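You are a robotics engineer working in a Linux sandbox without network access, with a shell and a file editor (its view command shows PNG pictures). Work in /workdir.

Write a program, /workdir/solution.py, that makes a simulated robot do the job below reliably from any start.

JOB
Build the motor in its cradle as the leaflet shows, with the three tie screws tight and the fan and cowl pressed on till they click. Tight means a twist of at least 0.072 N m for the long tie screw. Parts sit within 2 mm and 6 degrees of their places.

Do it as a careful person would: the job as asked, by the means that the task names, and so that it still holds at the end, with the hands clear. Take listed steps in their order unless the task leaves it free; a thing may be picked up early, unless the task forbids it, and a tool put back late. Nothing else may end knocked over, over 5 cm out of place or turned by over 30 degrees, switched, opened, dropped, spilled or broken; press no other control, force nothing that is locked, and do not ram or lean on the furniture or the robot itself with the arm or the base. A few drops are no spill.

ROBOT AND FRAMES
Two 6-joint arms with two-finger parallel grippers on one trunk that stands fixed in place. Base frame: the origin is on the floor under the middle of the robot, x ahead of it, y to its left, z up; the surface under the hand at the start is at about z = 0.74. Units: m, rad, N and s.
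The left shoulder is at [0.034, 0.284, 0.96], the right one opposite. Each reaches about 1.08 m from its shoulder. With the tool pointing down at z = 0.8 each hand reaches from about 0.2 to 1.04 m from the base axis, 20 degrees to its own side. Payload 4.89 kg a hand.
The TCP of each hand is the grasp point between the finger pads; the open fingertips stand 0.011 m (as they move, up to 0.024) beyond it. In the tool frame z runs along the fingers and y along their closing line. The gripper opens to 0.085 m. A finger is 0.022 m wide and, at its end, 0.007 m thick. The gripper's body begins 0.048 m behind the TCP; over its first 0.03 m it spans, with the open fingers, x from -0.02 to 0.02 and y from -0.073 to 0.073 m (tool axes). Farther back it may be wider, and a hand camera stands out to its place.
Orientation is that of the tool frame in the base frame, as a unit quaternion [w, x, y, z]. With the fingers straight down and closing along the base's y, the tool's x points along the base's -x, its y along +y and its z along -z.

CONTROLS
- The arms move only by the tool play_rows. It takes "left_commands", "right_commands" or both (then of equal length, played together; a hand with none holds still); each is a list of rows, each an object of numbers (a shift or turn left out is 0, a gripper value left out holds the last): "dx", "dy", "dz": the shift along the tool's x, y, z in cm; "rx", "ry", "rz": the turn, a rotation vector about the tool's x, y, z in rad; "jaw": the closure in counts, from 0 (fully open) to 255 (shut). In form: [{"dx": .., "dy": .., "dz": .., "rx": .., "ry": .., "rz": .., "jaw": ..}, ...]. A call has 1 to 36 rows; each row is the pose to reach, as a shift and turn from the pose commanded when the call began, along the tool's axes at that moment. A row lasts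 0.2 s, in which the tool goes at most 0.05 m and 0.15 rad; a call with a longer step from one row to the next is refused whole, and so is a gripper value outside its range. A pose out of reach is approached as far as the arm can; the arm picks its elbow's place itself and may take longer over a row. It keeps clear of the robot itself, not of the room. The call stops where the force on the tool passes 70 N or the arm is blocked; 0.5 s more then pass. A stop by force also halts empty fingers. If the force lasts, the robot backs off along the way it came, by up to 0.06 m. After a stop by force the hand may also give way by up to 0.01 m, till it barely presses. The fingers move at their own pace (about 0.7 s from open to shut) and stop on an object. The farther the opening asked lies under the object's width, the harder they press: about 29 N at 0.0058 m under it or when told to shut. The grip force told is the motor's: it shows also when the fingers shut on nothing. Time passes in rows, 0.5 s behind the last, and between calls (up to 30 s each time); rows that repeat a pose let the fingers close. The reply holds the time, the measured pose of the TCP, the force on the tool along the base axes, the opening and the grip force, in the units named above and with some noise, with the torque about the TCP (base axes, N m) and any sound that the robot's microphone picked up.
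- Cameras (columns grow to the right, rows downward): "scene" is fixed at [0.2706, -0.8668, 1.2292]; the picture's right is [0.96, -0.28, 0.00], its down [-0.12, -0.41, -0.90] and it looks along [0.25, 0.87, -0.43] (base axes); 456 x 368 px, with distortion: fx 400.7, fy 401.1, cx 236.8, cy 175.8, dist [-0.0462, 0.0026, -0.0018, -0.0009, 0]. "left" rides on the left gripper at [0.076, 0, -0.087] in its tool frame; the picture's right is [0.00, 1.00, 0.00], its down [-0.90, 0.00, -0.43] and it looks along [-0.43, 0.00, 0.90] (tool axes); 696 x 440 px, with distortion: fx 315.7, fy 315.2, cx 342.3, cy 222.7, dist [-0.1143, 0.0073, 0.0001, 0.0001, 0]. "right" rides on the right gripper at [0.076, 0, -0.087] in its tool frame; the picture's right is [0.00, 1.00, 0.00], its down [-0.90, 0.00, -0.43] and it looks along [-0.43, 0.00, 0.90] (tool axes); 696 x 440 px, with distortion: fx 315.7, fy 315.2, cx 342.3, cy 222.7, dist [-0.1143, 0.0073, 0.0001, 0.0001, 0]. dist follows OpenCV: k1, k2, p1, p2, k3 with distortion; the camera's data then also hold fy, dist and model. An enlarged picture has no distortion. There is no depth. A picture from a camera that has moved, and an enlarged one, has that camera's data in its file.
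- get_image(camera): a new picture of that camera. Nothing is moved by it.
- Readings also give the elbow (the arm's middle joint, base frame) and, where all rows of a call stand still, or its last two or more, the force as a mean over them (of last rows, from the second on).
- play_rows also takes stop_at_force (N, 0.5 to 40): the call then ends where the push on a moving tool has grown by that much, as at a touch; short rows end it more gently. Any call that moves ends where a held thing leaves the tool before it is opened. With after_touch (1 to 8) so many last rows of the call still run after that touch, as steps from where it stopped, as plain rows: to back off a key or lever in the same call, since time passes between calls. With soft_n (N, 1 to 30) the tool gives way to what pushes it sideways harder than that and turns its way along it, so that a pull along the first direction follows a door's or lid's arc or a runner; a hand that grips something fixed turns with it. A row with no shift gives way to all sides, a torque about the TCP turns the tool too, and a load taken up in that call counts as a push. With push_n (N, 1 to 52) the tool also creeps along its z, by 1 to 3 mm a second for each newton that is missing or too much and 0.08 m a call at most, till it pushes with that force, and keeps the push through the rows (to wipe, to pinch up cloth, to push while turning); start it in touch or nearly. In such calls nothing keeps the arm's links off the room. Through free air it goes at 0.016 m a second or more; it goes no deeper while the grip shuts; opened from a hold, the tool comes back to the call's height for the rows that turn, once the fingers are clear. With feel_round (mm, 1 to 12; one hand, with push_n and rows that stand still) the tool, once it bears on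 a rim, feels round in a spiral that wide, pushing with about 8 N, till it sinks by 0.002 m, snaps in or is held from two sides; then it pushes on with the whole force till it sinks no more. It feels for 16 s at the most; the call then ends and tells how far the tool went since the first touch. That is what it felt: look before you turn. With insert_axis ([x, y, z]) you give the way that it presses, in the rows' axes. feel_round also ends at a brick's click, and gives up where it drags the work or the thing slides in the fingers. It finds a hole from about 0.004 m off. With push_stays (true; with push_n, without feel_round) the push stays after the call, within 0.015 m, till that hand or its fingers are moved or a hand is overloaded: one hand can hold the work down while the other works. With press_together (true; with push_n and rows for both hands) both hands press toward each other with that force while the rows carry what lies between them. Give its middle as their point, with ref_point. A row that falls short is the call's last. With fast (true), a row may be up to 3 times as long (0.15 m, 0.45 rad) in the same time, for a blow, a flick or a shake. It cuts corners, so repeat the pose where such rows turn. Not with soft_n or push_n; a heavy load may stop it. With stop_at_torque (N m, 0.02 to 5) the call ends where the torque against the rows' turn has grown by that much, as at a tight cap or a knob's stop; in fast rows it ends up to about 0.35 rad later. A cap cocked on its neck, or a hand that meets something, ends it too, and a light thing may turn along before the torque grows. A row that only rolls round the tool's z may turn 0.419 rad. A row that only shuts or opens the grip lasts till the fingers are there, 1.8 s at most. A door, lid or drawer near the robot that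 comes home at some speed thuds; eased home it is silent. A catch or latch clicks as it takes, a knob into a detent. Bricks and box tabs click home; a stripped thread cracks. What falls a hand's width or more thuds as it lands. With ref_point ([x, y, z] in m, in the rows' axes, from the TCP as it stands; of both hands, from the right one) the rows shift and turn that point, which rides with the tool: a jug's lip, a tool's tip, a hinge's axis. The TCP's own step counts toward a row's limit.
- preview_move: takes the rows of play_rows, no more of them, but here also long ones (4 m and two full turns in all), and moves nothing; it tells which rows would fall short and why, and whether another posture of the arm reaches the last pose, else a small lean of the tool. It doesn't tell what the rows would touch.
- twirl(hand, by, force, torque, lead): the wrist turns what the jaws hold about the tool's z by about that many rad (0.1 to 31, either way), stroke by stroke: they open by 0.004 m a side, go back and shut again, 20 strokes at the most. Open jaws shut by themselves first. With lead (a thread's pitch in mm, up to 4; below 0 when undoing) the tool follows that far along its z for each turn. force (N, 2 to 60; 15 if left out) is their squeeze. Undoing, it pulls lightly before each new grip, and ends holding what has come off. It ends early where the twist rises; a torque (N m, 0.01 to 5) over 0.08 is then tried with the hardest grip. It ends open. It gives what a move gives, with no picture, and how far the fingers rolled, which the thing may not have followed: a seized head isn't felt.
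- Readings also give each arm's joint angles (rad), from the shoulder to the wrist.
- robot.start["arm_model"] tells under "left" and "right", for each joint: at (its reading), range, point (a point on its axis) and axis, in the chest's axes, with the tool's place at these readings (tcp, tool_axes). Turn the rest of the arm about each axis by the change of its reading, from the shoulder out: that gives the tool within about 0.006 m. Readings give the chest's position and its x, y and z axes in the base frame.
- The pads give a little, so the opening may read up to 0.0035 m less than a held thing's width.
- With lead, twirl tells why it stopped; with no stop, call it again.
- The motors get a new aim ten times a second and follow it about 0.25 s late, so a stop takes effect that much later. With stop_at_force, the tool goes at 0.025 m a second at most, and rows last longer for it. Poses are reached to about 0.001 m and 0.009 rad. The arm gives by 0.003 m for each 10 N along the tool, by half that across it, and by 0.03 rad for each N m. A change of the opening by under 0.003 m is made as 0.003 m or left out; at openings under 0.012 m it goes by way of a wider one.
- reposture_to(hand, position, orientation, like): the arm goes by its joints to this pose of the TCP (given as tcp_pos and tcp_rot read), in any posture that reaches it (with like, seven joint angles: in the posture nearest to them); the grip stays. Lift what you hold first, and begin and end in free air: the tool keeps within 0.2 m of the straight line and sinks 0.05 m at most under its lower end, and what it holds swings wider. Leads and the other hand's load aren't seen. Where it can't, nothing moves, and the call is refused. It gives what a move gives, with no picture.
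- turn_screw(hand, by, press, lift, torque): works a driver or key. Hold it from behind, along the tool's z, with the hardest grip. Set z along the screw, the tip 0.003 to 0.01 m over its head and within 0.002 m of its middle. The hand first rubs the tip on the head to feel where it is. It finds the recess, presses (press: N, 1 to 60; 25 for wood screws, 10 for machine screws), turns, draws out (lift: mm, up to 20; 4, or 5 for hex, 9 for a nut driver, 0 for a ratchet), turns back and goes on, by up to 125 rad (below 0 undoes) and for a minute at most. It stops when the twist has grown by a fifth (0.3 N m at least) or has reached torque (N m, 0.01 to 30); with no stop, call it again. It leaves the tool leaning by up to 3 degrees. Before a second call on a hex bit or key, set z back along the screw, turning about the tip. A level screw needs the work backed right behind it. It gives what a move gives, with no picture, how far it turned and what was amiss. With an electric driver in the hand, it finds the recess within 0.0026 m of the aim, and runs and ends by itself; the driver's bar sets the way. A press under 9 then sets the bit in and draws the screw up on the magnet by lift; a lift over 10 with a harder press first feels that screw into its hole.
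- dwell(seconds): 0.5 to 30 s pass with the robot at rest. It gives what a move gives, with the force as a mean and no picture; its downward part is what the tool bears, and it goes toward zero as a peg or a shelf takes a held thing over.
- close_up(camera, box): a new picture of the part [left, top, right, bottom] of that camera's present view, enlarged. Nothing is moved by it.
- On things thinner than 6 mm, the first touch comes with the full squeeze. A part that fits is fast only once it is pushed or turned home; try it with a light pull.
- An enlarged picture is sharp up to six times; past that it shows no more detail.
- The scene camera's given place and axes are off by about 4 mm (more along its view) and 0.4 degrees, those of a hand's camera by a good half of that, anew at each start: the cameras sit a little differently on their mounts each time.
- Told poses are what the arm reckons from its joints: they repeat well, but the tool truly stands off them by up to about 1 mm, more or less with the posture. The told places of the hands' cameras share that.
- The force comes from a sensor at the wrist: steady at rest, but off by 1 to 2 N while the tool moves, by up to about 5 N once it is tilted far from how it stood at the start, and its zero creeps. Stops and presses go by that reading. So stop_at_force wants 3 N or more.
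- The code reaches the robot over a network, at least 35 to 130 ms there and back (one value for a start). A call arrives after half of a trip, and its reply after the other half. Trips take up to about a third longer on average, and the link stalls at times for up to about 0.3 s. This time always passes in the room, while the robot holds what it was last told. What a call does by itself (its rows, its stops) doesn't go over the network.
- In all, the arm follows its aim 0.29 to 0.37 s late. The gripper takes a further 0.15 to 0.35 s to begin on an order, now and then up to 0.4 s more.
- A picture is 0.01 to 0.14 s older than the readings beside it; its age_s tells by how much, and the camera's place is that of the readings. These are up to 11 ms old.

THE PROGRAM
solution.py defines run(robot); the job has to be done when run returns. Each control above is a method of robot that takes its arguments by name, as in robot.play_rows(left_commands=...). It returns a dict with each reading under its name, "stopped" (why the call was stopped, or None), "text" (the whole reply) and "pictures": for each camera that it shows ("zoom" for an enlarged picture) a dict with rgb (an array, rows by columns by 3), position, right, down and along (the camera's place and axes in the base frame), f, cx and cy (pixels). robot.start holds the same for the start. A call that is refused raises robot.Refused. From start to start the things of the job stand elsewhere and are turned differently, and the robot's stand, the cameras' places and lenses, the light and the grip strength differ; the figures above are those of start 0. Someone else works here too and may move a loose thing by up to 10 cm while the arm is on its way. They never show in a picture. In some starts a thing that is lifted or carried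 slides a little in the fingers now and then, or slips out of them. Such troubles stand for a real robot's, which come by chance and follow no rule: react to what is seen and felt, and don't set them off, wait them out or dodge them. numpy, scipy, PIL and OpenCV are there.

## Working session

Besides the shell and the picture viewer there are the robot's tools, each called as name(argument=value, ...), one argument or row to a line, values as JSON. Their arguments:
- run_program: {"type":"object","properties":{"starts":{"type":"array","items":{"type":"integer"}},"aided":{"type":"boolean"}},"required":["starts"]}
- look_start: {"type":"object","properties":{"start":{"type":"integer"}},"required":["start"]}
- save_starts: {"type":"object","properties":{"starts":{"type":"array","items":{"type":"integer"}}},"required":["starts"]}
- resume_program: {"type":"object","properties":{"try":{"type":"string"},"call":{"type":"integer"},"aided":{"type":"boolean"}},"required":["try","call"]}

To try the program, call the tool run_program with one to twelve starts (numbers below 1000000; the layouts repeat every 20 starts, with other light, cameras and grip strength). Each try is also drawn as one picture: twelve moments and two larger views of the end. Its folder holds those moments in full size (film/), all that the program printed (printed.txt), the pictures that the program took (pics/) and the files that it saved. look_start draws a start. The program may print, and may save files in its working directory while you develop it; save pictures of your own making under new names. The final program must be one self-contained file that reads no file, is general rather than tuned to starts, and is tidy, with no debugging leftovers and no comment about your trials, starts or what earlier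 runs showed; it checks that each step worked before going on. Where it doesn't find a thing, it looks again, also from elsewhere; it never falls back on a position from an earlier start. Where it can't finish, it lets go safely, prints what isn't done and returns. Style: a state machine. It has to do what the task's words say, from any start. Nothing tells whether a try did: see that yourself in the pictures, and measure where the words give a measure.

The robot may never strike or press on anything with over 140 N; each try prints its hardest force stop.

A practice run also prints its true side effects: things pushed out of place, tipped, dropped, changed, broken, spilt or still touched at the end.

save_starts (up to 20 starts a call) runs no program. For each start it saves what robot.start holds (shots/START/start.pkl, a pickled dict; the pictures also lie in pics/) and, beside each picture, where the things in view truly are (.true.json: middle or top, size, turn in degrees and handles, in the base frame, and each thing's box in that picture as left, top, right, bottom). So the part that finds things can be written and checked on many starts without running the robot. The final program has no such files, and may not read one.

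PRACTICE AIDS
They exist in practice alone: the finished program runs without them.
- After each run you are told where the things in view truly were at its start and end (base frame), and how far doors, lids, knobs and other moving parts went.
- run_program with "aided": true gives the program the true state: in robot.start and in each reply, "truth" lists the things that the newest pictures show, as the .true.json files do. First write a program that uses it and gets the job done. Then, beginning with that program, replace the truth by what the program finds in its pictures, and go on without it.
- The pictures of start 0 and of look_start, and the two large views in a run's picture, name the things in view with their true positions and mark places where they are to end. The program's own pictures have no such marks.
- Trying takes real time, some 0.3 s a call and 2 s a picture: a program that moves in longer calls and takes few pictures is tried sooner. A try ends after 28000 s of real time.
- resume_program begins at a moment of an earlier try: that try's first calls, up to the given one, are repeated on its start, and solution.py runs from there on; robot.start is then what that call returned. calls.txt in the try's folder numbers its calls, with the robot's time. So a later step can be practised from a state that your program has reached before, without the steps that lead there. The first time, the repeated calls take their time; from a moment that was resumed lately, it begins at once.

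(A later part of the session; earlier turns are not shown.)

```bash
cd /workdir && cat src/d_arm.py src/e_bench.py
```

```text
# ----------------------------------------------------------------------- arm

def tool(position, yaw=0.0, pitch=0.0):
    """A tool pose with the fingers down, turned by yaw and leaned forward by pitch."""
    return Pose(position, yawed(yaw) @ turn([0, -pitch, 0]) @ DOWN)


def fingertips(point, opening, yaw, pitch=0.0):
    """The tool pose that has the middle between its fingertips at a point."""
    return tool(point, yaw, pitch) * Pose(-UP * fingertip_reach(opening))


def heading(pose):
    """The yaw of a tool pose."""
    return float(np.arctan2(-pose.R[0, 1], pose.R[1, 1]))


def jaw_count(opening):
    return float(np.interp(opening / MM, [0, 10.4, 18.4, 28.4, 38.4, 52.4, 65.3, 85.2],
                           [255, 225, 200, 170, 140, 100, 60, 0]))


class Arm:
    """One arm with its hand and camera, moved by absolute poses."""

    def __init__(self, robot, side):
        self.robot, self.side, self.sign = robot, side, 1 if side == "left" else -1
        self.clicks = 0                                            # how many it has heard
        self.take(robot.start)
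        self.aim = self.pose
        self.lens = robot.start["pictures"][side]
        self.seat = self.pose.inverse() * View(self.lens).told     # the camera as told, in the tool frame
        self.mount = Pose()                                        # what calibration adds to that
        self.table, self.tint = TABLE, None                        # the table as this arm and camera find it
        self.middles = []                                          # how far aside the camera has seen held parts

    def take(self, reply):
        w, x, y, z = reply[self.side + "_tcp_rot"]
        self.pose = Pose(reply[self.side + "_tcp_pos"], Rotation.from_quat([x, y, z, w]).as_matrix())
        self.opening, self.squeeze = reply[self.side + "_gripper_width"], reply[self.side + "_finger_force"]
        self.stopped = reply["stopped"] or ("out of reach" if "out of reach" in reply["text"] else None)
        self.clicks += bool(re.search("heard:.*(snap|click)", reply["text"]))

    def mirrored(self, place):
        """The upright hand's pose at a place that is given for the left arm."""
        return tool(np.multiply(place, [1, self.sign, 1]))

    def commands(self, poses, jaw=None):
        rows = []
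        for pose in poses:
            step = self.aim.inverse() * pose
            values = np.r_[step.p * 100, turn_vector(step.R)].round(5).tolist()
            rows.append(dict(zip(("dx", "dy", "dz", "rx", "ry", "rz"), values)))
            if jaw is not None:
                rows[-1]["jaw"] = round(jaw)
        return {self.side + "_commands": rows}

    def reaches(self, *poses):
        return "would fall short" not in self.robot.preview_move(**self.commands(poses))["text"]

    def play(self, poses, jaw=None, **options):
        """Goes through poses, one a row.  Returns whether the call ran to its end."""
        for first in range(0, len(poses), 36):
            start, batch = self.aim, poses[first:first + 36]
            self.take(self.robot.play_rows(**self.commands(batch, jaw), **options))
            self.aim = batch[-1]
            if self.stopped:
                way = unit(self.aim.p - start.p)
                on_line = Pose(start.p + way * (way @ (self.pose.p - start.p)), self.aim.R)
                self.aim = on_line if "row's line" in self.stopped else self.pose
                return False
        return True

    def line(self, start, end, step):
        """Poses from start to end; the yaw changes without passing the half turn."""
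        first, last = heading(start), heading(end)
        lean = yawed(-first) @ start.R
        leaning = turn_vector(yawed(-last) @ end.R @ lean.T)
        count = int(np.ceil(max(norm(end.p - start.p) / step, (abs(last - first) + norm(leaning)) / 0.14, 1)))
        return [Pose(start.p + (end.p - start.p) * t, yawed(first + (last - first) * t) @ turn(leaning * t) @ lean)
                for t in np.arange(1, count + 1) / count]

    def move(self, *goals, step=0.035, jaw=None, **options):
        """Goes through free air along straight lines."""
        poses = []
        for goal in goals:
            poses += self.line(poses[-1] if poses else self.aim, goal, step)
        arrived = self.play(poses + poses[-1:], jaw, **options)
        off = self.aim.inverse() * self.pose
        if arrived and norm(off.p) < 2 * MM and norm(turn_vector(off.R)) < 0.02:
            self.aim = self.aim * Pose(off.p * 0.2, turn(turn_vector(off.R) * 0.2))
        return arrived and norm(off.p) < 5 * MM

    def settle(self, goal, point=(0, 0, 0), within=0.75 * MM):
        """Nudges the aim till a point of the tool stands over where the goal pose has it."""
        for _ in range(3):
            miss = (goal.at(point) - self.pose.at(point)) * [1, 1, 0]
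            if norm(miss) > within:
                self.play([self.aim.moved(0.7 * miss)] * 2)

    def grip(self, opening):
        self.play([self.aim], jaw_count(opening))

    def rest(self, seconds=0.5):
        self.take(self.robot.dwell(seconds=seconds))

    def turn_screw(self, **options):
        """Works the driver for one call.  Returns how far it turned."""
        reply = self.robot.turn_screw(hand=self.side, **options)
        self.take(reply)
        self.aim = self.pose
        return abs(reply["turned"])

    def overview(self):
        view = self.picture([0, 0, *self.lens["rgb"].shape[1::-1]])
        view.tint = view.table_colour()
        return view

    def picture(self, box):
        reply = self.robot.close_up(camera=self.side, box=[int(value) for value in box])
        view = View(reply["pictures"]["zoom"], self.mount, self.tint)
        if self.tint is None:
            view.tint = self.tint = view.table_colour()
        view.blockers = [(fingers(self.opening), self.pose)]
        return view

    def look(self, points, margin=6 * MM):
        """An enlarged picture of the place where the points are."""
        local = (self.pose * self.seat * self.mount).local(np.atleast_2d(points))
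        depth = np.maximum(local[:, 2:], 0.03)
        flat = local[:, :2] / depth
        squared = np.minimum(np.sum(flat ** 2, 1, keepdims=True), 2)
        k1, k2 = self.lens["dist"][:2]
        uv = flat * (1 + k1 * squared + k2 * squared ** 2) * self.lens["f"] + [self.lens["cx"], self.lens["cy"]]
        pad = margin / depth * self.lens["f"]
        low, high = (uv - pad).min(0), (uv + pad).max(0)
        size = np.array(self.lens["rgb"].shape[1::-1])
        half = size / 2 * np.clip(max(*(high - low) / size, self.lens["f"] / depth.mean() / FINEST), 1 / 6, 1)
        middle = np.clip((low + high) / 2, half, size - half)
        return self.picture([*(middle - half), *(middle + half)])

    def viewpoint(self, target, distance, yaw, slant, pitch=0.0):
        """The tool pose whose camera sees the target from that far, along a ray slanted forward."""
        pose = tool(target, yaw, pitch)
        ray = yawed(yaw) @ [np.sin(slant), 0, -np.cos(slant)]
        return pose.moved(-ray * distance - pose.R @ self.seat.p)

# --------------------------------------------------------------------- bench

COUNTS = {CRADLE: 1, FLANGE: 1, BEARING: 2, STATOR: 1, ROTOR: 1, SHIELD: 1, SCREW: 3, DRIVER: 1, SEAL: 1, FAN: 1,
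          COWL: 1}


class Thing:
    """A shape at a pose.  One that is astray neither stands on the table nor waits in its stand."""

    def __init__(self, shape, pose, worth=0.0, astray=False):
        self.shape, self.pose, self.worth, self.astray = shape, pose, worth, astray

    def stand(self):
        return [] if self.astray else standing(self.shape, self.pose)

    def overlaps(self, other):
        return norm((self.pose.p - other.pose.p)[:2]) < 0.8 * (self.shape.radius + other.shape.radius)


def underside(opening):
    """Points on the lowest faces of the gripper, its camera and the wrist, in the tool frame."""
    half, tip = opening / 2 / MM, fingertip_reach(opening) / MM
    faces = [(-11, 11, half, half + 7, tip), (-11, 11, half, half + 14, tip - 6), (-20, 20, half, half + 30, -12),
             (-20, 20, 0, 73, -28), (-55, 100, 0, 20, -80), (-38, 38, 0, 38, -95), (-110, 110, 0, 110, -185)]
    points = [(x, side * y, z) for x0, x1, y0, y1, z in faces for side in (-1, 1)
              for x in np.linspace(x0, x1, 9) for y in np.linspace(y0, y1, 5)]
    return np.array(points) * MM


class Bench:
    """What is known to be on the table: waiting things, their stands, and the motor as far as it is built."""

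    def __init__(self):
        self.loose, self.built, self.stands = [], [], []

    def having(self, shape):
        return [thing for thing in self.loose if thing.shape is shape]

    def missing(self):
        known = [thing.shape for thing in self.loose + self.built]
        return [shape for shape, count in COUNTS.items() if known.count(shape) < count]

    def topmost(self, shape):
        return [thing for thing in self.stands + self.built if thing.shape is shape][-1]

    def solids(self, but=None):
        things = [thing for thing in self.loose + self.built + self.stands if thing is not but]
        return [(thing.shape, thing.pose) for thing in things] + sum((thing.stand() for thing in self.loose), [])

    def forget(self, thing):
        self.loose = [other for other in self.loose if other is not thing]
        self.built = [other for other in self.built if other is not thing]

    def take(self, thing):
        """Notes that a thing has left its place, and that its stand stays."""
        self.forget(thing)
        for stand in (Thing(*solid) for solid in thing.stand()):
            if not any(stand.overlaps(other) for other in self.stands):
                self.stands.append(stand)

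    def learn(self, view, table, shapes):
        """Takes in the things of these shapes that a view shows; the best fit explains a place."""
        seen = []
        for shape in shapes:
            for fit in sightings(view, shape, table, COUNTS[shape] + 3):
                cover, apart = apartness(view, shape, fit.pose)
                worth = fit.score * cover * (0.85 * cover if shape is SCREW else apart)
                if fit.score > 0.42 and worth > 0.3:
                    seen.append(Thing(shape, fit.pose, worth))
        kept = []
        for thing in sorted(self.loose + seen, key=lambda thing: -thing.worth):
            alike = sum(other.shape is thing.shape for other in kept + self.built)
            if alike < COUNTS[thing.shape] and not any(thing.overlaps(other) for other in kept + self.built):
                kept.append(thing)
        self.loose = kept

    def riddles(self, view, table):
        """How much each pixel shows something on the table that no known thing explains; from 1 on it counts."""
        uv = view.pixels()
        ground, strange = view.on_level(uv, table)[..., :2], view.strangeness(uv) / 1.4
        _, labels = cv2.connectedComponents(np.uint8(strange > 1))
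        beyond = np.unique(labels[~np.all((ground > WORK_AREA[0]) & (ground < WORK_AREA[1]), -1)])
        return strange * ~np.isin(labels, beyond) * ~view.covered(self.solids() + view.blockers, 6)

    def floor(self, points, table):
        """How high the table or the known things are under the points."""
        posts = self.posts()
        beside = gaps(points.reshape(-1, 3), posts)[0]
        return np.where(beside < 0, posts[:, -1], table).max(1).reshape(points.shape[:-1])

    def landing(self, view, pixel, table):
        """Where the ray through a pixel first meets a known thing or the table."""
        points = np.array([view.on_level(pixel, level) for level in table + np.arange(160, -1, -2) * MM])
        return points[np.argmax(points[:, 2] < self.floor(points, table) + 1 * MM)]

    def posts(self, but=None):
        """All solids as upright prisms with round corners: x, y, yaw, two half widths, rounding and top."""
        rows = []
        for shape, pose in self.solids(but):
            for x, y, _, outer, _, top in shape.tubes:
                rows.append([*pose.at([x, y, 0])[:2], 0, 0, 0, outer, pose.p[2] + top])
            for low, high, axes in shape.boxes:
                box = pose * Pose(axes @ (low + high) / 2, axes)
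                rows.append([*box.p[:2], box.yaw, *(high - low)[:2] / 2, 0, pose.p[2] + high[2]])
        return np.array(rows).reshape(-1, 7)


def gaps(points, posts):
    """How far each point is beside and above each post."""
    x, y, yaw, length, width, rounding, top = posts.T
    offset = (points[:, :1] - x + 1j * (points[:, 1:2] - y)) * np.exp(-1j * yaw)
    along, across = np.abs(offset.real) - length, np.abs(offset.imag) - width
    beside = np.hypot(np.maximum(along, 0), np.maximum(across, 0)) + np.minimum(np.maximum(along, across), 0)
    return beside - rounding, points[:, 2:] - top


def clearance(points, posts):
    return float(np.maximum(*gaps(points, posts)).min(initial=1.0))
```

```bash
cd /workdir && sed -n 1,380p src/f_task.py | cat -n
```

```text
     1	
     2	# ---------------------------------------------------------------------- steps
     3	
     4	class Grasp:
     5	    """Where the fingers take a part.  Lengths are given in mm, angles in degrees.
     6	
     7	    width, height: the width that is gripped, and the height on the part that the fingertips aim at.
     8	    yaws: the first hand yaw against the part that suits the fingers, and how it repeats.
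     9	    spare, pinch: how much wider than the part the fingers open, and how much narrower they are told to shut.
    10	    """
    11	
    12	    def __init__(self, width, height, yaws=(0, 0), spare=14, pinch=9):
    13	        self.width, self.point, self.yaws = width * MM, UP * height * MM, np.multiply(yaws, DEG)
    14	        self.opening, self.shut = (width + spare) * MM, max(width - pinch, 0) * MM
    15	
    16	
    17	class Step:
    18	    """How one part is taken and set.  Lengths are given in mm.
    19	
    20	    top: the grasp from above.
    21	    sides: grasps across the part for when it has fallen over; all but the first only draw it out of a tight place.
    22	    base, spot: the thing that it is aimed at, and the place on that.
    23	    seat, lead: the height of its foot over the table when set, and how much higher it first meets its base.
    24	    short, drop: how far over its seat it may be let go, and the height over its seat that it is lowered to.
    25	    press: the opening and the force with which the fingertips push it home; clicks: it clicks as it gets there.
    26	    """
    27	
    28	    def __init__(self, shape, top, sides, base, seat, lead, short=2, drop=-8, spot=(0, 0), press=None, clicks=False):
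    29	        self.shape, self.top, self.sides, self.base = shape, top, sides, base
    30	        self.seat, self.lead, self.short, self.drop = np.array([seat, lead, short, drop]) * MM
    31	        self.spot, self.press, self.clicks = np.array([*spot, 0]) * MM, press, clicks
    32	
    33	
    34	ACROSS_SCREW = [Grasp(5, 28), *(Grasp(6, height, spare=10) for height in (12, 52, 3, 64))]
    35	STEPS = [
    36	    Step(FLANGE, Grasp(32.8, 14.8, (0, 60), spare=10), [], CRADLE, 31, 11),
    37	    Step(BEARING, Grasp(26, 2.5), [Grasp(26, 4)], FLANGE, 47, 6, short=5.5, press=(13, 25)),
    38	    Step(STATOR, Grasp(58, 38), [Grasp(58, 20)], FLANGE, 41, 14),
    39	    Step(ROTOR, Grasp(9, 99), [Grasp(31, 56), Grasp(9, 18), Grasp(9, 108)], STATOR, 15.3, 92),
    40	    Step(BEARING, Grasp(26, 2.5), [Grasp(26, 4)], ROTOR, 103.8, 42, short=12, press=(13, 25)),
    41	    Step(SHIELD, Grasp(34.4, 31), [], ROTOR, 87, 39),
    42	    *(Step(SCREW, Grasp(8.8, 47), ACROSS_SCREW, SHIELD, 54.5, 59, short=36, drop=27, spot=spot, press=(0, 4))
    43	      for spot in Shape.spots(BOSSES)),
    44	    Step(DRIVER, Grasp(30, 149, (0, 90), pinch=30), [Grasp(26, 120), Grasp(31, 182), Grasp(6, 75), Grasp(6, 35)],
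    45	         HOLDER, 2, 72, short=4),
    46	    Step(SEAL, Grasp(20, 2, pinch=4), [Grasp(20, 4.5, pinch=4)], ROTOR, 124, 22, short=20.5, press=(13, 12)),
    47	    Step(FAN, Grasp(46, 2, (22.5, 45)), [Grasp(46, 4, (22.5, 45))], ROTOR, 133.7, 12, short=6, press=(13, 30),
    48	         clicks=True),
    49	    Step(COWL, Grasp(58, 14), [Grasp(58, 12)], SHIELD, 113, 34, short=6, press=(0, 30), clicks=True),
    50	]
    51	SCREW_STEPS = [step for step in STEPS if step.shape is SCREW]
    52	
    53	# Places of the left hand; those of the right are mirrored.
    54	LOOKOUTS = [(0.36, 0.24, 1.12), (0.45, 0.2, 1.14), (0.4, 0.38, 1.1), (0.4, 0.08, 1.1)]
    55	PARK = (0.38, 0.58, 1.12)
    56	HANDOVER, HANDOVER_YAW = (0.35, 0.15, 0.99), 68 * DEG
    57	
    58	CALIBRATION = [(0.26, 0, 0, 0), (0.2, 0, 12, 0), (0.21, 90, 30, 0), (0.21, -90, 10, 0), (0.23, 130, 35, 0),
    59	               (0.24, 45, 55, 30), (0.22, 0, 35, 0)]    # distance, yaw, slant and pitch of the views of the cradle
    60	LEANS = np.array([0, -12, 12, -20, 20, -30, 30]) * DEG  # for a part that an upright hand can't get at
    61	STEEPEST = 2.0                                          # the slope at which a carried part rises and sinks
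    62	SURE, LIKELY = 0.36, 0.17                               # scores of the fit of a lost part
    63	FALLEN_OVER = 50 * DEG                                  # a part tilted by more is taken across and handed over
    64	RUN_DOWN = 5.5 * MM                                     # the driver's tip in a screw that is home, under a loose one's top
    65	TWIST = 0.12                                            # N m, well over what counts as tight
    66	SETBACKS = 14                                           # how many one step may have
    67	
    68	
    69	class Trouble(Exception):
    70	    """Something that the job can't go on with."""
    71	
    72	
    73	class Builder:
    74	    """The state machine: each state is a method that returns the next state."""
    75	
    76	    def __init__(self, robot):
    77	        self.robot = robot
    78	        self.arms = {side: Arm(robot, side) for side in ("left", "right")}
    79	        self.arm = self.arms["left"]                     # the arm in work; the other is parked, or is the giver
    80	        self.bench = Bench()
    81	        self.todo = list(STEPS)
    82	        self.slack_screws = list(SCREW_STEPS)
    83	        self.thing = None                                # the part in work
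    84	        self.picker = self.grasp = self.approach = None  # the arm that takes it, and how: the hand's yaw and lean
    85	        self.hold = None                                 # its pose in the tool frame while it is held
    86	        self.giver = None                                # the arm that holds it out to the other
    87	        self.before = None                               # the arm, its pose and its view of the motor without the part
    88	        self.bad_yaws = []                               # those at which a grip of this part has failed
    89	        self.blanks = []                                 # places where a grip has shut on nothing
    90	        self.setbacks = self.misses = 0                  # of this step; since the part was last gripped
    91	
    92	    def run(self):
    93	        state = self.survey
    94	        try:
    95	            while state:
    96	                state = state()
    97	        except (Trouble, self.robot.Refused) as trouble:
    98	            self.give_up(trouble)
    99	
   100	    @property
   101	    def step(self):
   102	        return self.todo[0]
   103	
   104	    def again(self, state, why):
   105	        """Counts a setback and goes on with the state that mends it."""
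   106	        why = f"the {self.step.shape.name} {why}"
   107	        self.setbacks += 1
   108	        if self.setbacks > SETBACKS:
   109	            raise Trouble(why)
   110	        print(why + "; trying again")
   111	        return state
   112	
   113	    def lost(self):
   114	        return self.again(self.search, "has slipped out of the fingers")
   115	
   116	    # ------------------------------------------------------------ moving about
   117	
   118	    def other(self, arm):
   119	        return self.arms["right" if arm.side == "left" else "left"]
   120	
   121	    def use(self, arm):
   122	        """Hands the work to an arm and parks the other."""
   123	        if arm is not self.arm:
   124	            self.travel(self.arm.mirrored(PARK))
   125	            self.arm = arm
   126	
   127	    def travel(self, goal, opening=None):
   128	        """Goes to the goal over the things on the way, and tells whether it got there.
   129	
   130	        The empty hand goes in an arch.  A part is carried low, so that it takes no harm if it falls.
   131	        """
   132	        arm, posts = self.arm, self.bench.posts(self.thing if self.hold else None)
   133	        body, margin = underside(max(arm.opening, opening or 0)), (22 if self.hold else 13) * MM
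   134	        if self.hold:
   135	            body = np.vstack([body, self.thing.shape.hull(self.hold)])
   136	        poses, lifts = [arm.aim] + arm.line(arm.aim, goal, 0.015), []
   137	        for points in (pose.at(body) for pose in poses):
   138	            beside, above = gaps(points, posts)
   139	            lifts.append(margin - 3 * MM - above[beside < margin].min(initial=points[:, 2].min() - arm.table))
   140	        lifts, places = np.array(lifts), np.array([pose.p for pose in poses])
   141	        if self.hold:
   142	            lifts[[0, -1]] = np.maximum(lifts[[0, -1]], 0)
   143	            apart = np.linalg.norm(places[:, None, :2] - places[:, :2], axis=-1)
   144	            lifts = np.max(places[:, 2] + lifts - STEEPEST * apart, axis=1) - places[:, 2]
   145	        else:
   146	            lifts = arch(np.maximum(lifts, 0))
   147	        bends = np.nonzero(np.r_[1, np.abs(np.diff(lifts, 2)) > 0.3 * MM, 1])[0]
   148	        return arm.move(*(poses[k].raised(lifts[k]) for k in bends), goal,
   149	                        jaw=None if opening is None else jaw_count(opening))
   150	
   151	    def view_of(self, point, radius, yaws, slant):
   152	        """Goes to where least is hidden round a point, of the places at these yaws, and takes an enlarged picture."""
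   153	        arm, posts = self.arm, self.bench.posts()
   154	        ring = point + SCREW.rim(np.arange(8) * np.pi / 4) * radius
   155	        poses = [arm.viewpoint(point, distance, yaw, slant) for distance in (0.28, 0.35, 0.45) for yaw in yaws]
   156	        poses = [pose for pose in poses if clearance(pose.at(underside(0.085)), posts) > 25 * MM] or poses[-1:]
   157	        poses.sort(key=lambda pose: hidden((ring + point) / 2, pose.at(arm.seat.p), self.bench.solids()).sum() // 2)
   158	        self.travel(next((pose for pose in poses if arm.reaches(pose)), poses[0]), 0.085)
   159	        return self.look(ring, 5 * MM)
   160	
   161	    def side_view(self, point, radius, yaw=0.0):
   162	        return self.view_of(point, radius, yaw + np.array([-70, 70, -105, 105]) * DEG * self.arm.sign, 30 * DEG)
   163	
   164	    def look(self, points, margin):
   165	        view = self.arm.look(points, margin)
   166	        if self.hold:
   167	            view.blockers.append((self.thing.shape, self.held()))
   168	        if self.giver:
   169	            view.blockers.append((fingers(self.giver.opening), self.giver.pose))
   170	        return view
   171	
   172	    def measure(self, thing, shift, reach, angles=(0.2, 0.2, 4), sure=1.0):
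   173	        """Fits a thing anew near where it was; a sure fit replaces its pose."""
   174	        shape = thing.shape
   175	        view = self.look(shape.hull(thing.pose), reach + 3 * MM)
   176	        spread = slack(shift, angles)
   177	        variants = shape.turns(thing.pose) if reach > 10 * MM else None
   178	        fit = match(view, shape, thing.pose, spread, self.bench.solids(thing), reach, variants)
   179	        if fit.score > shape.sure * sure:
   180	            thing.pose = fit.pose
   181	        return fit.score > shape.sure * sure
   182	
   183	    # ------------------------------------------------------- getting to know it
   184	
   185	    def scan(self, shapes):
   186	        """Looks for waiting things from where the hand is: widely first, then closely at what is left unexplained."""
   187	        arm, bench = self.arm, self.bench
   188	        wide = arm.picture([110, 0, 574, 293])
   189	        bench.learn(wide, arm.table, [shape for shape in shapes if shape not in (SCREW, DRIVER)])
   190	        if set(shapes) & set(bench.missing()):
   191	            bench.learn(arm.overview(), arm.table, [shape for shape in bench.missing() if shape is not SCREW])
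   192	        for patch in patches(bench.riddles(wide, arm.table)):
   193	            if set(shapes) & set(bench.missing()):
   194	                bench.learn(arm.look(wide.on_level(corners(patch), arm.table), 10 * MM), arm.table, bench.missing())
   195	
   196	    def lookouts(self):
   197	        """Goes from one place with a view of the table to the next."""
   198	        for place in LOOKOUTS:
   199	            for arm in (self.arm, self.other(self.arm)):
   200	                self.use(arm)
   201	                self.travel(arm.mirrored(place), 0.085)
   202	                yield
   203	
   204	    def survey(self):
   205	        for _ in self.lookouts():
   206	            self.scan(self.bench.missing())
   207	            if not self.bench.missing():
   208	                return self.calibrate
   209	        raise Trouble("not found: " + ", ".join(shape.name for shape in self.bench.missing()))
   210	
   211	    def calibrate(self):
   212	        """Finds how each camera sits on its hand from views of the cradle."""
   213	        cradle = self.bench.having(CRADLE)[0]
   214	        for arm in (self.arms["right"], self.arms["left"]):
   215	            self.use(arm)
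   216	            views = []
   217	            for distance, yaw, slant, pitch in CALIBRATION:
   218	                angles = np.array([-yaw * arm.sign, slant, pitch]) * DEG
   219	                pose = arm.viewpoint(cradle.pose.at(UP * 0.034), distance, *angles)
   220	                if clearance(pose.at(underside(arm.opening)), self.bench.posts()) > 12 * MM and self.travel(pose):
   221	                    views.append(arm.look(CRADLE.hull(cradle.pose), 8 * MM))
   222	            cradle.pose.p[2] = TABLE
   223	            arm.mount, cradle.pose, agreeing = calibrated(views, CRADLE, cradle.pose)
   224	            if agreeing < 3:
   225	                raise Trouble("the cradle doesn't show well enough to calibrate the cameras")
   226	            arm.table = cradle.pose.p[2]
   227	        self.bench.forget(cradle)
   228	        self.bench.built.append(cradle)
   229	        self.bench.stands.append(Thing(PLATE, cradle.pose))
   230	        return self.choose
   231	
   232	    # ---------------------------------------------------- finding a lost part
   233	
   234	    def search(self):
   235	        """Looks for a part that is gone, from one place after the other, till it is sure of it."""
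   236	        shape, bench = self.thing.shape, self.bench
   237	        best = last = Fit(self.held() if self.hold else self.thing.pose)
   238	        self.hold = None
   239	        bench.forget(self.thing)
   240	        self.arm.move(self.arm.aim.raised(0.06), step=0.02)
   241	        self.dismiss_giver()
   242	        for view, change in self.outlooks(last.pose.at(shape.middle)):
   243	            known = bench.having(shape)
   244	            self.scan([shape])
   245	            for thing in bench.having(shape):
   246	                if thing not in known and self.doubt(thing.pose) > 1:
   247	                    bench.forget(thing)
   248	            if shape not in bench.missing():
   249	                return self.choose
   250	            for fit in self.examine(view, change):
   251	                fit.score *= 0.7 ** self.doubt(fit.pose)
   252	                best = max(best, fit, key=lambda fit: fit.score)
   253	                if best.score > SURE:
   254	                    return self.adopt(best.pose)
   255	            if best.score > LIKELY and not self.doubt(best.pose):
   256	                return self.adopt(best.pose)
   257	        if best.score < LIKELY:
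   258	            raise Trouble(f"the {shape.name} isn't to be found")
   259	        return self.adopt(best.pose)
   260	
   261	    def doubt(self, pose):
   262	        """How often a grip has found nothing there."""
   263	        return sum(norm(pose.at(self.thing.shape.middle) - blank) < 8 * MM for blank in self.blanks)
   264	
   265	    def outlooks(self, last):
   266	        """Goes to the motor, to the last place of the part and all over the table.  Yields views and what is new."""
   267	        arm, pose, before = self.before
   268	        places = [(arm, pose), (self.arm, self.arm.viewpoint([*last[:2], arm.table], 0.38, 0, 10 * DEG))]
   269	        for viewer, place in places[::1 if norm((last - self.place().p)[:2]) < 0.2 else -1]:
   270	            self.use(viewer)
   271	            self.travel(place, 0.085)
   272	            view = self.arm.overview()
   273	            yield view, changes(before, view, arm.table) if place is pose else self.bench.riddles(view, arm.table)
   274	        for _ in self.lookouts():
   275	            view = self.arm.overview()
   276	            yield view, self.bench.riddles(view, arm.table)
   277	
   278	    def examine(self, view, change):
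   279	        """Yields fits of the lost part on the patches of a change, each made from two sides."""
   280	        arm, bench, shape, solids = self.arm, self.bench, self.thing.shape, self.bench.solids()
   281	        seats = [self.place().raised(height) for height in np.arange(0, self.step.lead + 2 * MM, 2 * MM)]
   282	        leads = [(patch, arm.look(view.on_level(corners(patch), arm.table), 15 * MM)) for patch in patches(change, 3)]
   283	        for patch, close in leads:
   284	            pixel = np.argwhere(patch).mean(0)[::-1]
   285	            spot, ground = bench.landing(view, pixel, arm.table), view.on_level(pixel, arm.table)
   286	            levels = [arm.table] + [spot[2]] * int(spot[2] > arm.table + 8 * MM)
   287	            inner = view.read(np.float32(patch), view.project(close.camera.p + close.rays(close.pixels()))) > 0.5
   288	            poses = [] if shape.slender else hunt(close, shape, inner, levels, solids)
   289	            near = [seat for seat in seats if overlap(close, shape, seat, inner, solids) > 0.3]
   290	            if near:
   291	                variants = [pose for seat in near for pose in shape.turns(seat)]
   292	                spread = slack((2, 2, 2), (2, 2, 3), lever=-shape.middle)
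   293	                poses.insert(0, match(close, shape, near[0], spread, solids, 5 * MM, variants).pose)
   294	            if poses:
   295	                second = self.side_view(poses[0].at(shape.middle), max(shape.height / 2, shape.radius) + 15 * MM)
   296	                fits = [confirmed(close, second, shape, pose, solids) for pose in poses]
   297	                yield max(fits, key=lambda fit: fit.score)
   298	            if shape.slender:
   299	                middle, radius = (spot + ground) / 2, 0.7 * shape.height + 15 * MM
   300	                views = self.view_of(middle, radius, [0], 15 * DEG), self.side_view(middle, radius)
   301	                marks = [(view, np.float32(np.where(patch, 1, np.minimum(view.marked(solids, 2), 0))))]
   302	                marks += [(one, one.marked(solids, int(1.5 * MM * one.scale(middle)))) for one in views]
   303	                yield lying(marks, shape, levels, lambda points: bench.floor(points, arm.table))
   304	
   305	    def adopt(self, pose):
   306	        """Takes the lost part to be at a pose."""
   307	        shape = self.thing.shape
   308	        if shape.reversible and pose.tilt > np.pi / 2:
   309	            pose = pose * Pose(2 * shape.middle, DOWN)
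   310	        waits = pose.tilt < 4 * DEG and pose.p[2] < self.arm.table + 3 * MM and not shape.stand
   311	        self.bench.loose.insert(0, Thing(shape, Pose(pose.p, yawed(pose.yaw)) if waits else pose, astray=not waits))
   312	        return self.choose
   313	
   314	    # ---------------------------------------------------------- taking a part
   315	
   316	    def choose(self):
   317	        """Settles which part is next, and with which hand and how it can be taken."""
   318	        if not self.todo:
   319	            return self.finish
   320	        step = self.step
   321	        thing = self.thing = self.bench.having(step.shape)[0]
   322	        if thing.astray and self.in_place(step.short if step.press and not self.misses else 2 * MM):
   323	            return self.settle_in
   324	        arms = sorted(self.arms.values(), key=lambda arm: -arm.sign * thing.pose.p[1])
   325	        for self.grasp, self.picker in product([step.top] if thing.pose.tilt < FALLEN_OVER else step.sides, arms):
   326	            if not thing.astray:
   327	                thing.pose.p[2] = self.picker.table + step.shape.sunk
   328	            for self.approach in self.approaches():
   329	                hand = self.grip_pose()[0]
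   330	                if self.picker.reaches(hand.raised(0.2), hand.moved([-10 * MM, 0, 0])):
   331	                    return self.sight
   332	        raise Trouble(f"the {step.shape.name} lies where no hand can take it")
   333	
   334	    def approaches(self):
   335	        """For each lean of the hand at which the fingers have room, the yaw with most room and least turn."""
   336	        pose, leans = self.thing.pose, LEANS
   337	        yaws = np.arange(-10, 11) * 15 * DEG
   338	        if self.grasp is not self.step.top:
   339	            leans = LEANS + np.clip(pose.tilt - np.pi / 2, -30 * DEG, 30 * DEG)
   340	            if pose.tilt < np.pi - FALLEN_OVER:
   341	                yaws = wrap(np.arctan2(-pose.R[1, 2], -pose.R[0, 2])) + np.array([0, -12, 12]) * DEG
   342	        for lean in leans:
   343	            rooms = [min(self.grip_pose((yaw, lean))[1], 12 * MM) - (abs(yaw - np.median(yaws)) / 0.8) ** 2 * MM
   344	                     - 15 * MM * sum(abs(wrap(yaw - bad, np.pi)) < 25 * DEG for bad in self.bad_yaws) for yaw in yaws]
   345	            if max(rooms) > -np.inf:
   346	                yield yaws[np.argmax(rooms)], lean
   347	
   348	    def grip_pose(self, approach=None):
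   349	        """The hand's pose on the part, as deep as there is room for; and how much room the fingers have there."""
   350	        grasp, pose, (yaw, lean) = self.grasp, self.thing.pose, approach or self.approach
   351	        first, period = grasp.yaws
   352	        if period:
   353	            yaw += wrap(pose.yaw + first - yaw, period)
   354	        axes, tip = tool(pose.p, yaw, lean).R, UP * fingertip_reach(grasp.width)
   355	        if grasp is self.step.top:
   356	            axes = swing(UP, pose.R[:, 2]) @ axes
   357	            start, way, play = pose.at(grasp.point), -axes[:, 2], self.thing.shape.height - grasp.point[2] - 3 * MM
   358	        else:
   359	            tip[0] = np.clip(lean / (15 * DEG), -1, 1) * 10 * MM        # the lowest corner of the pads
   360	            start, way, play = pose.at(grasp.point) - UP * 10 * MM, UP, 9.5 * MM
   361	        posts, open_hand, shut_hand = self.bench.posts(self.thing), underside(grasp.opening), underside(grasp.width)
   362	        posts = posts[gaps(start[None], posts)[0][0] < 0.25]
   363	        for back in np.r_[np.arange(0, min(play, 10 * MM), 0.5 * MM), np.arange(10 * MM, play, 3 * MM)]:
   364	            hand = Pose(start + way * back, axes) * Pose(-tip)
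   365	            if hand.at(shut_hand)[:, 2].min() > self.picker.table + 0.7 * MM:
   366	                room = clearance(hand.at(open_hand), posts)
   367	                if room > 0.7 * MM:
   368	                    return hand, room - back
   369	        return hand, -np.inf
   370	
   371	    def sight(self):
   372	        """Measures what the part is to go on, with the hand that will bring it and at the yaw that it will have."""
   373	        step, hand = self.step, self.grip_pose()[0]
   374	        self.use(self.picker if self.grasp is step.top else self.other(self.picker))
   375	        arm, base = self.arm, self.bench.topmost(SHIELD if step.shape is DRIVER else step.base)
   376	        keyed = step.shape.period and self.grasp is step.top and step.shape is not DRIVER
   377	        yaw = heading(self.hand_for(0, hand.inverse() * self.thing.pose)) if keyed else 0
   378	        self.travel(arm.viewpoint(self.bench.topmost(CRADLE).pose.at(UP * 0.034), 0.27, yaw, 12 * DEG), 0.085)
   379	        self.measure(base, (1, 1, 0.3), 4 * MM, (0.5, 0.5, 1))
   380	        self.before = arm, arm.aim, arm.overview()
```

```bash
cd /workdir && cat -n src/f_task.py | sed -n 381,743p
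```

```text
   381	        self.use(self.picker)
   382	        return self.locate
   383	
   384	    def locate(self):
   385	        """Comes down over the part.  One that waits is measured from afar and again just before the grip."""
   386	        thing, grasp = self.thing, self.grasp
   387	        top = thing.shape.hull(thing.pose)[:, 2].max() - thing.pose.at(grasp.point)[2] + 10 * MM
   388	        far = max(top + 20 * MM, self.arm.table + 85 * MM - thing.pose.at(grasp.point)[2])
   389	        for height, shift, reach in ((far, 3, 14 * MM), (top + 4 * MM, 2, 4 * MM)):
   390	            self.travel(self.grip_pose()[0] * Pose(-UP * height), grasp.opening)
   391	            if thing.astray:
   392	                continue
   393	            if not self.measure(thing, (shift, shift, 0.3), reach, sure=0.9 ** self.setbacks):
   394	                return self.again(self.search, "isn't where it was")
   395	        return self.grip
   396	
   397	    def grip(self):
   398	        """Goes round the part by feel, shuts the fingers and lifts it."""
   399	        arm, grasp, thing, from_top = self.arm, self.grasp, self.thing, self.grasp is self.step.top
   400	        goal = self.grip_pose()[0]
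   401	        above = goal * Pose(UP * goal.local(arm.aim.p)[2])
   402	        arm.move(above)
   403	        if not arm.move(goal.raised(0 if from_top else -2 * MM), step=0.005, stop_at_force=6):
   404	            if norm(arm.pose.p - goal.p) > 3 * MM:
   405	                self.bad_yaws.append(heading(goal))
   406	                return self.missed(above, "is in the fingers' way")
   407	            goal = goal * Pose(UP * (goal.local(arm.pose.p)[2] - 0.6 * MM))
   408	            arm.move(goal)
   409	        arm.settle(goal)
   410	        arm.grip(grasp.shut)
   411	        if not self.gripping():
   412	            arm.grip(grasp.opening)
   413	            self.blanks.append(thing.pose.at(thing.shape.middle))
   414	            return self.missed(above, "didn't come between the fingers")
   415	        hold = arm.pose.inverse() * thing.pose
   416	        hold = swung(hold, grasp.point, unit(hold.R[:, 2] * [1, 0, 1]))
   417	        hold.p[1] += np.mean(arm.middles or [0]) - hold.at(grasp.point)[1]
   418	        self.dismiss_giver()
   419	        self.hold, self.misses, stand = hold, 0, thing.stand()
   420	        arm.clicks = self.other(arm).clicks = 0
   421	        self.bench.take(thing)
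   422	        arm.move(arm.aim.raised(sum(shape.height for shape, _ in stand) + 12 * MM), step=0.01)
   423	        if not self.gripping():
   424	            return self.lost()
   425	        if not from_top:
   426	            goal = tool(self.place().p + UP * (self.step.lead + thing.shape.height + 30 * MM))
   427	            return self.present if grasp is self.step.sides[0] and self.other(arm).reaches(goal) else self.set_down
   428	        return self.set_down if self.approach[1] else self.aim_driver if thing.shape is DRIVER else self.carry
   429	
   430	    def missed(self, above, why):
   431	        """Draws back from a grip that has failed."""
   432	        self.arm.move(above)
   433	        return self.again((self.take_back if self.setbacks % 2 else self.offer) if self.giver else self.search, why)
   434	
   435	    def gripping(self, arm=None, grasp=None):
   436	        arm, width = arm or self.arm, (grasp or self.grasp).width
   437	        return abs(arm.opening - width) < 4.5 * MM and arm.opening > 0.7 * width and arm.squeeze > 2
   438	
   439	    def clicked(self):
   440	        return self.step.clicks and any(arm.clicks for arm in self.arms.values())
   441	
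   442	    def held(self):
   443	        return self.arm.pose * self.hold
   444	
   445	    def check_hold(self):
   446	        """Measures how the part sits in the fingers, where it may have slid down.  Returns whether it shows there."""
   447	        arm, shape, guess = self.arm, self.thing.shape, self.held()
   448	        view = arm.look(np.vstack([shape.hull(guess), shape.hull(guess.raised(-8 * MM))]), 3 * MM)
   449	        pivot = self.grasp.point + UP * min(18 * MM, (shape.height - self.grasp.point[2]) / 2)
   450	        spread = slack((1, 0.6, 0.7), (0.3, 1.5, 3), arm.pose.R, -guess.R @ pivot)
   451	        swings = [swung(guess, pivot, turn(arm.pose.R[:, 1] * angle * DEG) @ guess.R[:, 2])
   452	                  for angle in ((-3, -1.5, 0, 1.5, 3) if shape.slender else (0,))]
   453	        slides = [Pose(pose.p - UP * slide * MM, pose.R @ yawed(angle * DEG)) for pose in swings
   454	                  for slide in range(-2, 23, 2) for angle in ((-4, 0, 4) if shape.period else (0,))]
   455	        still, slid = (match(view, shape, guess, spread, reach=2.5 * MM, variants=poses, tries=4)
   456	                       for poses in (swings, slides))
   457	        fit = slid if slid.score > still.score + 0.05 else still
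   458	        if fit.score > shape.sure:
   459	            self.hold = arm.pose.inverse() * fit.pose
   460	            arm.middles.append(self.hold.at(pivot)[1])
   461	        return fit.score > shape.sure
   462	
   463	    def lower(self, depth, force=None):
   464	        """Goes down till the part meets more than the fingers can push without sliding on it."""
   465	        self.arm.move(self.arm.aim.raised(-depth), step=0.0015, stop_at_force=force or max(0.38 * self.arm.squeeze, 4))
   466	        self.arm.rest()
   467	
   468	    def let_go(self):
   469	        self.thing.pose, self.hold = self.held(), None
   470	        self.arm.grip(self.grasp.opening)
   471	
   472	    def resting_place(self):
   473	        """The hand's pose that has the part in its stand, or on a free place of the table that both hands reach."""
   474	        arm, shape, held, from_top = self.arm, self.thing.shape, self.held(), self.grasp is self.step.top
   475	        axes = yawed(held.yaw) if from_top else tool(held.p, 0, self.approach[1]).R @ self.hold.R
   476	        if from_top and shape.stand:
   477	            return Pose(self.bench.topmost(shape.stand).pose.p + UP * shape.sunk, axes) * self.hold.inverse()
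   478	        hull, posts = shape.hull(Pose(R=axes)), self.bench.posts()
   479	        offset = np.r_[hull.mean(0)[:2], hull[:, 2].min()]
   480	        grid = np.mgrid[0.34:0.52:0.02, -0.4:0.41:0.02, :1].reshape(3, -1).T + UP * arm.table
   481	        for place in sorted(grid, key=lambda place: norm(place - held.p)):
   482	            hand, points = Pose(place - offset, axes) * self.hold.inverse(), hull + place - offset
   483	            later = tool(hand.p) if from_top else tool(place + UP * 20 * MM)
   484	            body = np.vstack([points, hand.at(underside(self.grasp.opening)), later.at(underside(0.085))])
   485	            if points[:, 0].min() > 0.29 and clearance(body, posts) > 18 * MM:
   486	                if arm.reaches(later.raised(0.2), later.moved([-25 * MM, 0, 0]), hand):
   487	                    return hand
   488	        raise Trouble(f"there is no place to put the {shape.name} down")
   489	
   490	    def put_down(self):
   491	        """Brings the part down on a resting place.  Returns whether it got there."""
   492	        goal, stand = self.resting_place(), self.grasp is self.step.top and self.thing.shape.stand
   493	        height = 20 * MM + (stand.height if stand else 0)
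   494	        if self.travel(goal.raised(height)):
   495	            self.lower(height + 8 * MM, 5)
   496	        return self.arm.pose.p[2] < goal.p[2] + 18 * MM
   497	
   498	    def set_down(self):
   499	        """Puts the part down, to take it anew."""
   500	        arm, thing = self.arm, self.thing
   501	        rests = self.put_down()
   502	        if not self.gripping():
   503	            return self.lost()
   504	        if not rests:
   505	            return self.again(self.set_down, "doesn't come down on its resting place")
   506	        self.let_go()
   507	        if self.grasp is not self.step.top:
   508	            return self.again(self.search, "had to be laid down")
   509	        thing.pose, thing.astray = Pose(thing.pose.p, yawed(thing.pose.yaw)), False
   510	        self.bench.loose.insert(0, thing)
   511	        arm.move(arm.aim.raised(thing.shape.height + 15 * MM - self.grasp.point[2]))
   512	        return self.choose
   513	
   514	    # ------------------------------------------- handing a fallen part over
   515	
   516	    def present(self):
   517	        """Turns the hand till the part that lay is upright, where the other hand can take it from above."""
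   518	        arm, axis = self.arm, self.hold.R[:, 2]
   519	        pitch = -abs(np.arctan2(-axis[0], -axis[2]))
   520	        place = arm.mirrored(HANDOVER).p + UP * 0.27 * max(-np.cos(pitch), 0)
   521	        yaw = HANDOVER_YAW * arm.sign
   522	        arrived = self.travel(tool(place, yaw, self.approach[1])) and arm.move(tool(place, yaw, pitch))
   523	        if not self.gripping():
   524	            return self.lost()
   525	        if not arrived:
   526	            return self.again(self.set_down, "didn't get to the other hand")
   527	        self.thing.pose, self.hold = self.held(), None
   528	        self.giver, self.arm = arm, self.other(arm)
   529	        return self.offer
   530	
   531	    def offer(self):
   532	        """Measures the part that is held out from two sides, and plans a grip with the fingers across the giver's."""
   533	        giver, thing, shape = self.giver, self.thing, self.thing.shape
   534	        giver.rest()
   535	        if not self.gripping(giver, self.step.sides[0]):
   536	            return self.lost()
   537	        self.grasp, self.approach = self.step.top, ((HANDOVER_YAW - np.pi / 2) * giver.sign, 0)
   538	        top, radius = thing.pose.at(UP * shape.height), shape.radius + 0.25 * min(shape.height, 0.1) + 10 * MM
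   539	        second, first = self.side_view(top, radius, self.approach[0]), self.view_of(top, radius, self.approach[:1], 0.3)
   540	        spread = slack((4, 1, 3), (3, 2, 0.3), giver.pose.R, -thing.pose.R @ self.step.sides[0].point)
   541	        fit = match(first, shape, thing.pose, spread, (), 7 * MM, shape.turns(thing.pose))
   542	        fit = confirmed(first, second, shape, fit.pose, [])
   543	        if fit.score > LIKELY and norm(fit.pose.at(UP * shape.height) - top) < 15 * MM:
   544	            thing.pose = swung(fit.pose, UP * shape.height, thing.pose.R[:, 2])
   545	        self.travel(self.grip_pose()[0].raised(0.13))
   546	        return self.locate
   547	
   548	    def take_back(self):
   549	        """The giver keeps a part that the other hand can't get hold of, to lay it down."""
   550	        self.arm.move(self.arm.aim.raised(0.13))
   551	        self.use(self.giver)
   552	        self.hold, self.grasp, self.giver = self.arm.pose.inverse() * self.thing.pose, self.step.sides[0], None
   553	        axis = self.hold.R[:, 2]
   554	        self.approach = 0, np.clip(np.arctan2(axis[2], axis[0]), -30 * DEG, 30 * DEG)
   555	        self.arm.move(tool(self.arm.aim.p, heading(self.arm.aim), self.approach[1]))
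   556	        return self.set_down
   557	
   558	    def dismiss_giver(self):
   559	        """The hand that held the part out lets go, draws back and parks."""
   560	        if self.giver:
   561	            giver, self.giver = self.giver, None
   562	            park = giver.mirrored(PARK)
   563	            giver.grip(self.step.sides[0].opening)
   564	            giver.move(giver.aim * Pose(-UP * 0.07), step=0.02)
   565	            giver.move(giver.aim * Pose(-UP * 0.05), tool(park.p, heading(giver.aim)), park)
   566	
   567	    # --------------------------------------------------------- setting a part
   568	
   569	    def place(self):
   570	        """The pose that the part is to have, but for a yaw that it may differ by."""
   571	        step, base = self.step, self.bench.topmost(self.step.base)
   572	        mouth = min(self.arm.table + step.seat + step.lead - base.pose.p[2], base.shape.height)
   573	        keyed = self.thing if step.shape is DRIVER else self.bench.topmost(FLANGE if step.shape is SHIELD else CRADLE)
   574	        return Pose([*base.pose.at(step.spot + UP * mouth)[:2], self.arm.table + step.seat], yawed(keyed.pose.yaw))
   575	
   576	    def in_place(self, short):
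   577	        """Whether the part is at its place, or at most that far over it."""
   578	        shape, pose, place = self.step.shape, self.thing.pose, self.place()
   579	        off = pose.at(shape.middle) - place.at(shape.middle)
   580	        askew = max(pose.tilt, abs(wrap(pose.yaw - place.yaw, shape.period)) if shape.period else 0)
   581	        return norm(off[:2]) < 2.5 * MM + shape.height / 40 and -3 * MM < off[2] < short and askew < 6 * DEG
   582	
   583	    def hand_for(self, height, hold=None):
   584	        """The hand's pose that holds the part upright over its place, that high over its seat."""
   585	        shape, place, hold = self.step.shape, self.place(), hold or self.hold
   586	        yaw = -heading(hold.inverse())
   587	        if shape.period:
   588	            yaw = yaw if self.thing.astray else self.thing.pose.yaw
   589	            yaw += wrap(place.yaw - yaw, shape.period)
   590	        return Pose(place.p + UP * height, yawed(yaw)) * hold.inverse()
   591	
   592	    def carry(self):
   593	        """Brings the part over its place and measures how it sits in the fingers."""
   594	        step = self.step
   595	        arrived = self.travel(self.hand_for(step.lead + 20 * MM))
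   596	        if not self.gripping():
   597	            return self.lost()
   598	        if not arrived:
   599	            return self.again(self.carry, "didn't get to its place")
   600	        if step.shape is not SCREW:
   601	            self.check_hold()
   602	        if self.misses or step.shape is DRIVER:
   603	            self.measure(self.bench.topmost(step.base), (1, 1, 0.3), 3 * MM, (0.2, 0.2, 1))
   604	        return self.insert
   605	
   606	    def insert(self):
   607	        """Lowers the part by feel.  After a miss it tries again, farther and farther round the aim."""
   608	        arm, step = self.arm, self.step
   609	        aside = yawed(2.4 * self.misses)[:, 0] * 0.8 * MM * np.sqrt(self.misses)
   610	        start = self.hand_for(step.lead + 12 * MM).moved(aside)
   611	        arm.move(start, step=0.01)
   612	        arm.settle(start, self.hold.p, (0.35 if step.shape is SCREW else 0.6) * MM)
   613	        self.lower(step.lead + 12 * MM - step.drop, 4 if step.shape is SCREW else None)
   614	        if not self.gripping():
   615	            return self.lost()
   616	        if self.held().p[2] - self.place().p[2] > step.short and not self.clicked():
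   617	            arm.move(start, step=0.01)
   618	            self.misses += 1
   619	            anew = self.misses == 4 and not step.shape.stand
   620	            return self.again(self.set_down if anew else self.carry, "doesn't go in")
   621	        self.let_go()
   622	        self.misses = 0
   623	        return self.settle_in
   624	
   625	    def settle_in(self):
   626	        """Notes the part as part of the motor, or the driver as back in its holder."""
   627	        thing = self.thing
   628	        self.bench.forget(thing)
   629	        (self.bench.loose if thing.shape is DRIVER else self.bench.built).append(thing)
   630	        thing.astray = False
   631	        return self.press if self.step.press else self.check
   632	
   633	    def press(self):
   634	        """Pushes the part home with the fingertips, and feels how high it sits then."""
   635	        arm, step, thing = self.arm, self.step, self.thing
   636	        opening, force = step.press[0] * MM, step.press[1]
   637	        start = fingertips(thing.pose.at(UP * (thing.shape.height + 6 * MM)), opening, heading(arm.aim))
   638	        if norm((arm.aim.p - start.p)[:2]) > 5 * MM:
   639	            self.travel(start.raised(15 * MM))
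   640	        arm.move(start.raised(max(arm.aim.p[2] - start.p[2], 0)))
   641	        arm.grip(opening)
   642	        for harder in (1, 1.5):
   643	            arm.move(start)
   644	            arm.move(start.raised(self.place().p[2] - thing.pose.p[2] - 10 * MM - harder * force * 0.3 * MM),
   645	                     step=0.001, stop_at_force=harder * force)
   646	            arm.rest()
   647	            high = arm.pose.p[2] - fingertip_reach(arm.opening) - thing.shape.height - self.place().p[2]
   648	            if step.clicks and not self.clicked():
   649	                home = harder > 1 and high < 0.8 * MM
   650	            else:
   651	                home = high < 1.8 * MM
   652	            if home and high > -3 * MM:
   653	                return self.check
   654	        self.misses += 1
   655	        return self.again(self.search, "doesn't sit home")
   656	
   657	    def check(self):
   658	        """Draws the hand back and looks whether the part sits at its place."""
   659	        arm, step, thing = self.arm, self.step, self.thing
   660	        thing.pose.p[2] = arm.table + step.seat
   661	        clear = fingertips(thing.pose.at(UP * (max(thing.shape.height, 30 * MM) + 25 * MM)), 0, heading(arm.aim))
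   662	        arm.move(arm.aim.raised(max(clear.p[2] - arm.aim.p[2], 0)))
   663	        self.travel(clear, 0.07)
   664	        if step.shape is not SCREW and not (self.measure(thing, (2, 2, 1), 6 * MM, sure=0.75) and self.in_place(4 * MM)):
   665	            return self.again(self.search, "doesn't show at its place")
   666	        if step.shape is not DRIVER or not self.slack_screws:
   667	            self.todo.pop(0)
   668	            self.setbacks, self.bad_yaws, self.blanks = 0, [], []
   669	        return self.choose
   670	
   671	    # ------------------------------------------------------------ the screws
   672	
   673	    def over_screw(self, height):
   674	        """The upright hand's pose with the driver's tip that high over the top of a loose screw."""
   675	        step = self.slack_screws[0]
   676	        head = self.bench.topmost(SHIELD).pose.at(step.spot + UP * 26 * MM)
   677	        head[2] = self.arm.table + step.seat + SCREW.height + height
   678	        return tool(head - DOWN @ self.hold.p)
   679	
   680	    def aim_driver(self):
   681	        """Holds the driver over the next screw and measures its tip; one that sits askew goes back to be taken anew."""
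   682	        arm = self.arm
   683	        if not self.slack_screws:
   684	            return self.carry
   685	        arrived = self.travel(self.over_screw(24 * MM))
   686	        if not self.gripping():
   687	            return self.lost()
   688	        if not arrived:
   689	            return self.again(self.aim_driver, "didn't get to the screw")
   690	        if not self.check_hold():
   691	            return self.again(self.carry, "doesn't show in the fingers")
   692	        slid = self.hold.p[2] - self.grasp.point[2] - fingertip_reach(arm.opening)
   693	        askew = norm(self.hold.p[:2]) > 7 * MM or slid > 12 * MM
   694	        return self.again(self.carry, "sits askew in the fingers") if askew else self.tighten
   695	
   696	    def tighten(self):
   697	        """Turns a screw till the twist rises.  A screw counts as tight once it takes the twist without turning."""
   698	        arm, start = self.arm, self.over_screw(12 * MM)
   699	        arm.move(start.raised(arm.aim.p[2] - start.p[2]), start, step=0.015)
   700	        arm.settle(start, self.hold.p)
   701	        arm.move(arm.aim.raised(-27 * MM), step=0.001, stop_at_force=4)
   702	        touched = arm.stopped and self.over_screw(0).p[2] - arm.pose.p[2] < 11 * MM
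   703	        arm.move(arm.aim.raised(6 * MM))
   704	        turned = 0
   705	        for _ in range(5 if touched and self.gripping() else 0):
   706	            turned += arm.turn_screw(by=60, press=10, lift=4, torque=TWIST)
   707	            if arm.stopped:
   708	                break
   709	        sunk = self.over_screw(0).p[2] - arm.pose.p[2]
   710	        twisted = "twist has grown" in (arm.stopped or "")
   711	        arm.move(arm.aim.raised(sunk + 15 * MM), step=0.005)
   712	        screw = self.slack_screws.pop(0)
   713	        if turned > 1.5:
   714	            self.slack_screws += [other for other in SCREW_STEPS if other not in [screw, *self.slack_screws]]
   715	            self.slack_screws.append(screw)
   716	        elif not (twisted and RUN_DOWN < sunk < 3 * RUN_DOWN):
   717	            self.slack_screws.append(screw)
   718	            return self.again(self.aim_driver, "didn't get the screw tight")
   719	        return self.aim_driver
   720	
   721	    # -------------------------------------------------------------- the ends
   722	
   723	    def finish(self):
   724	        self.travel(self.arm.mirrored(PARK))
   725	        print("The motor is built.")
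   726	
   727	    def give_up(self, trouble):
   728	        """Tells what isn't done, puts down what is held and parks."""
   729	        print(f"Stopped: {trouble}. Not done: " + ", ".join(step.shape.name for step in self.todo))
   730	        try:
   731	            if self.giver:
   732	                self.take_back()
   733	            if self.hold:
   734	                self.put_down()
   735	                self.let_go()
   736	            self.arm.move(self.arm.aim.raised(0.08), step=0.02)
   737	            self.travel(self.arm.mirrored(PARK), 0.085)
   738	        except (Trouble, self.robot.Refused) as further:
   739	            print(f"The hand stays where it is: {further}.")
   740	
   741	
   742	def run(robot):
   743	    Builder(robot).run()
```

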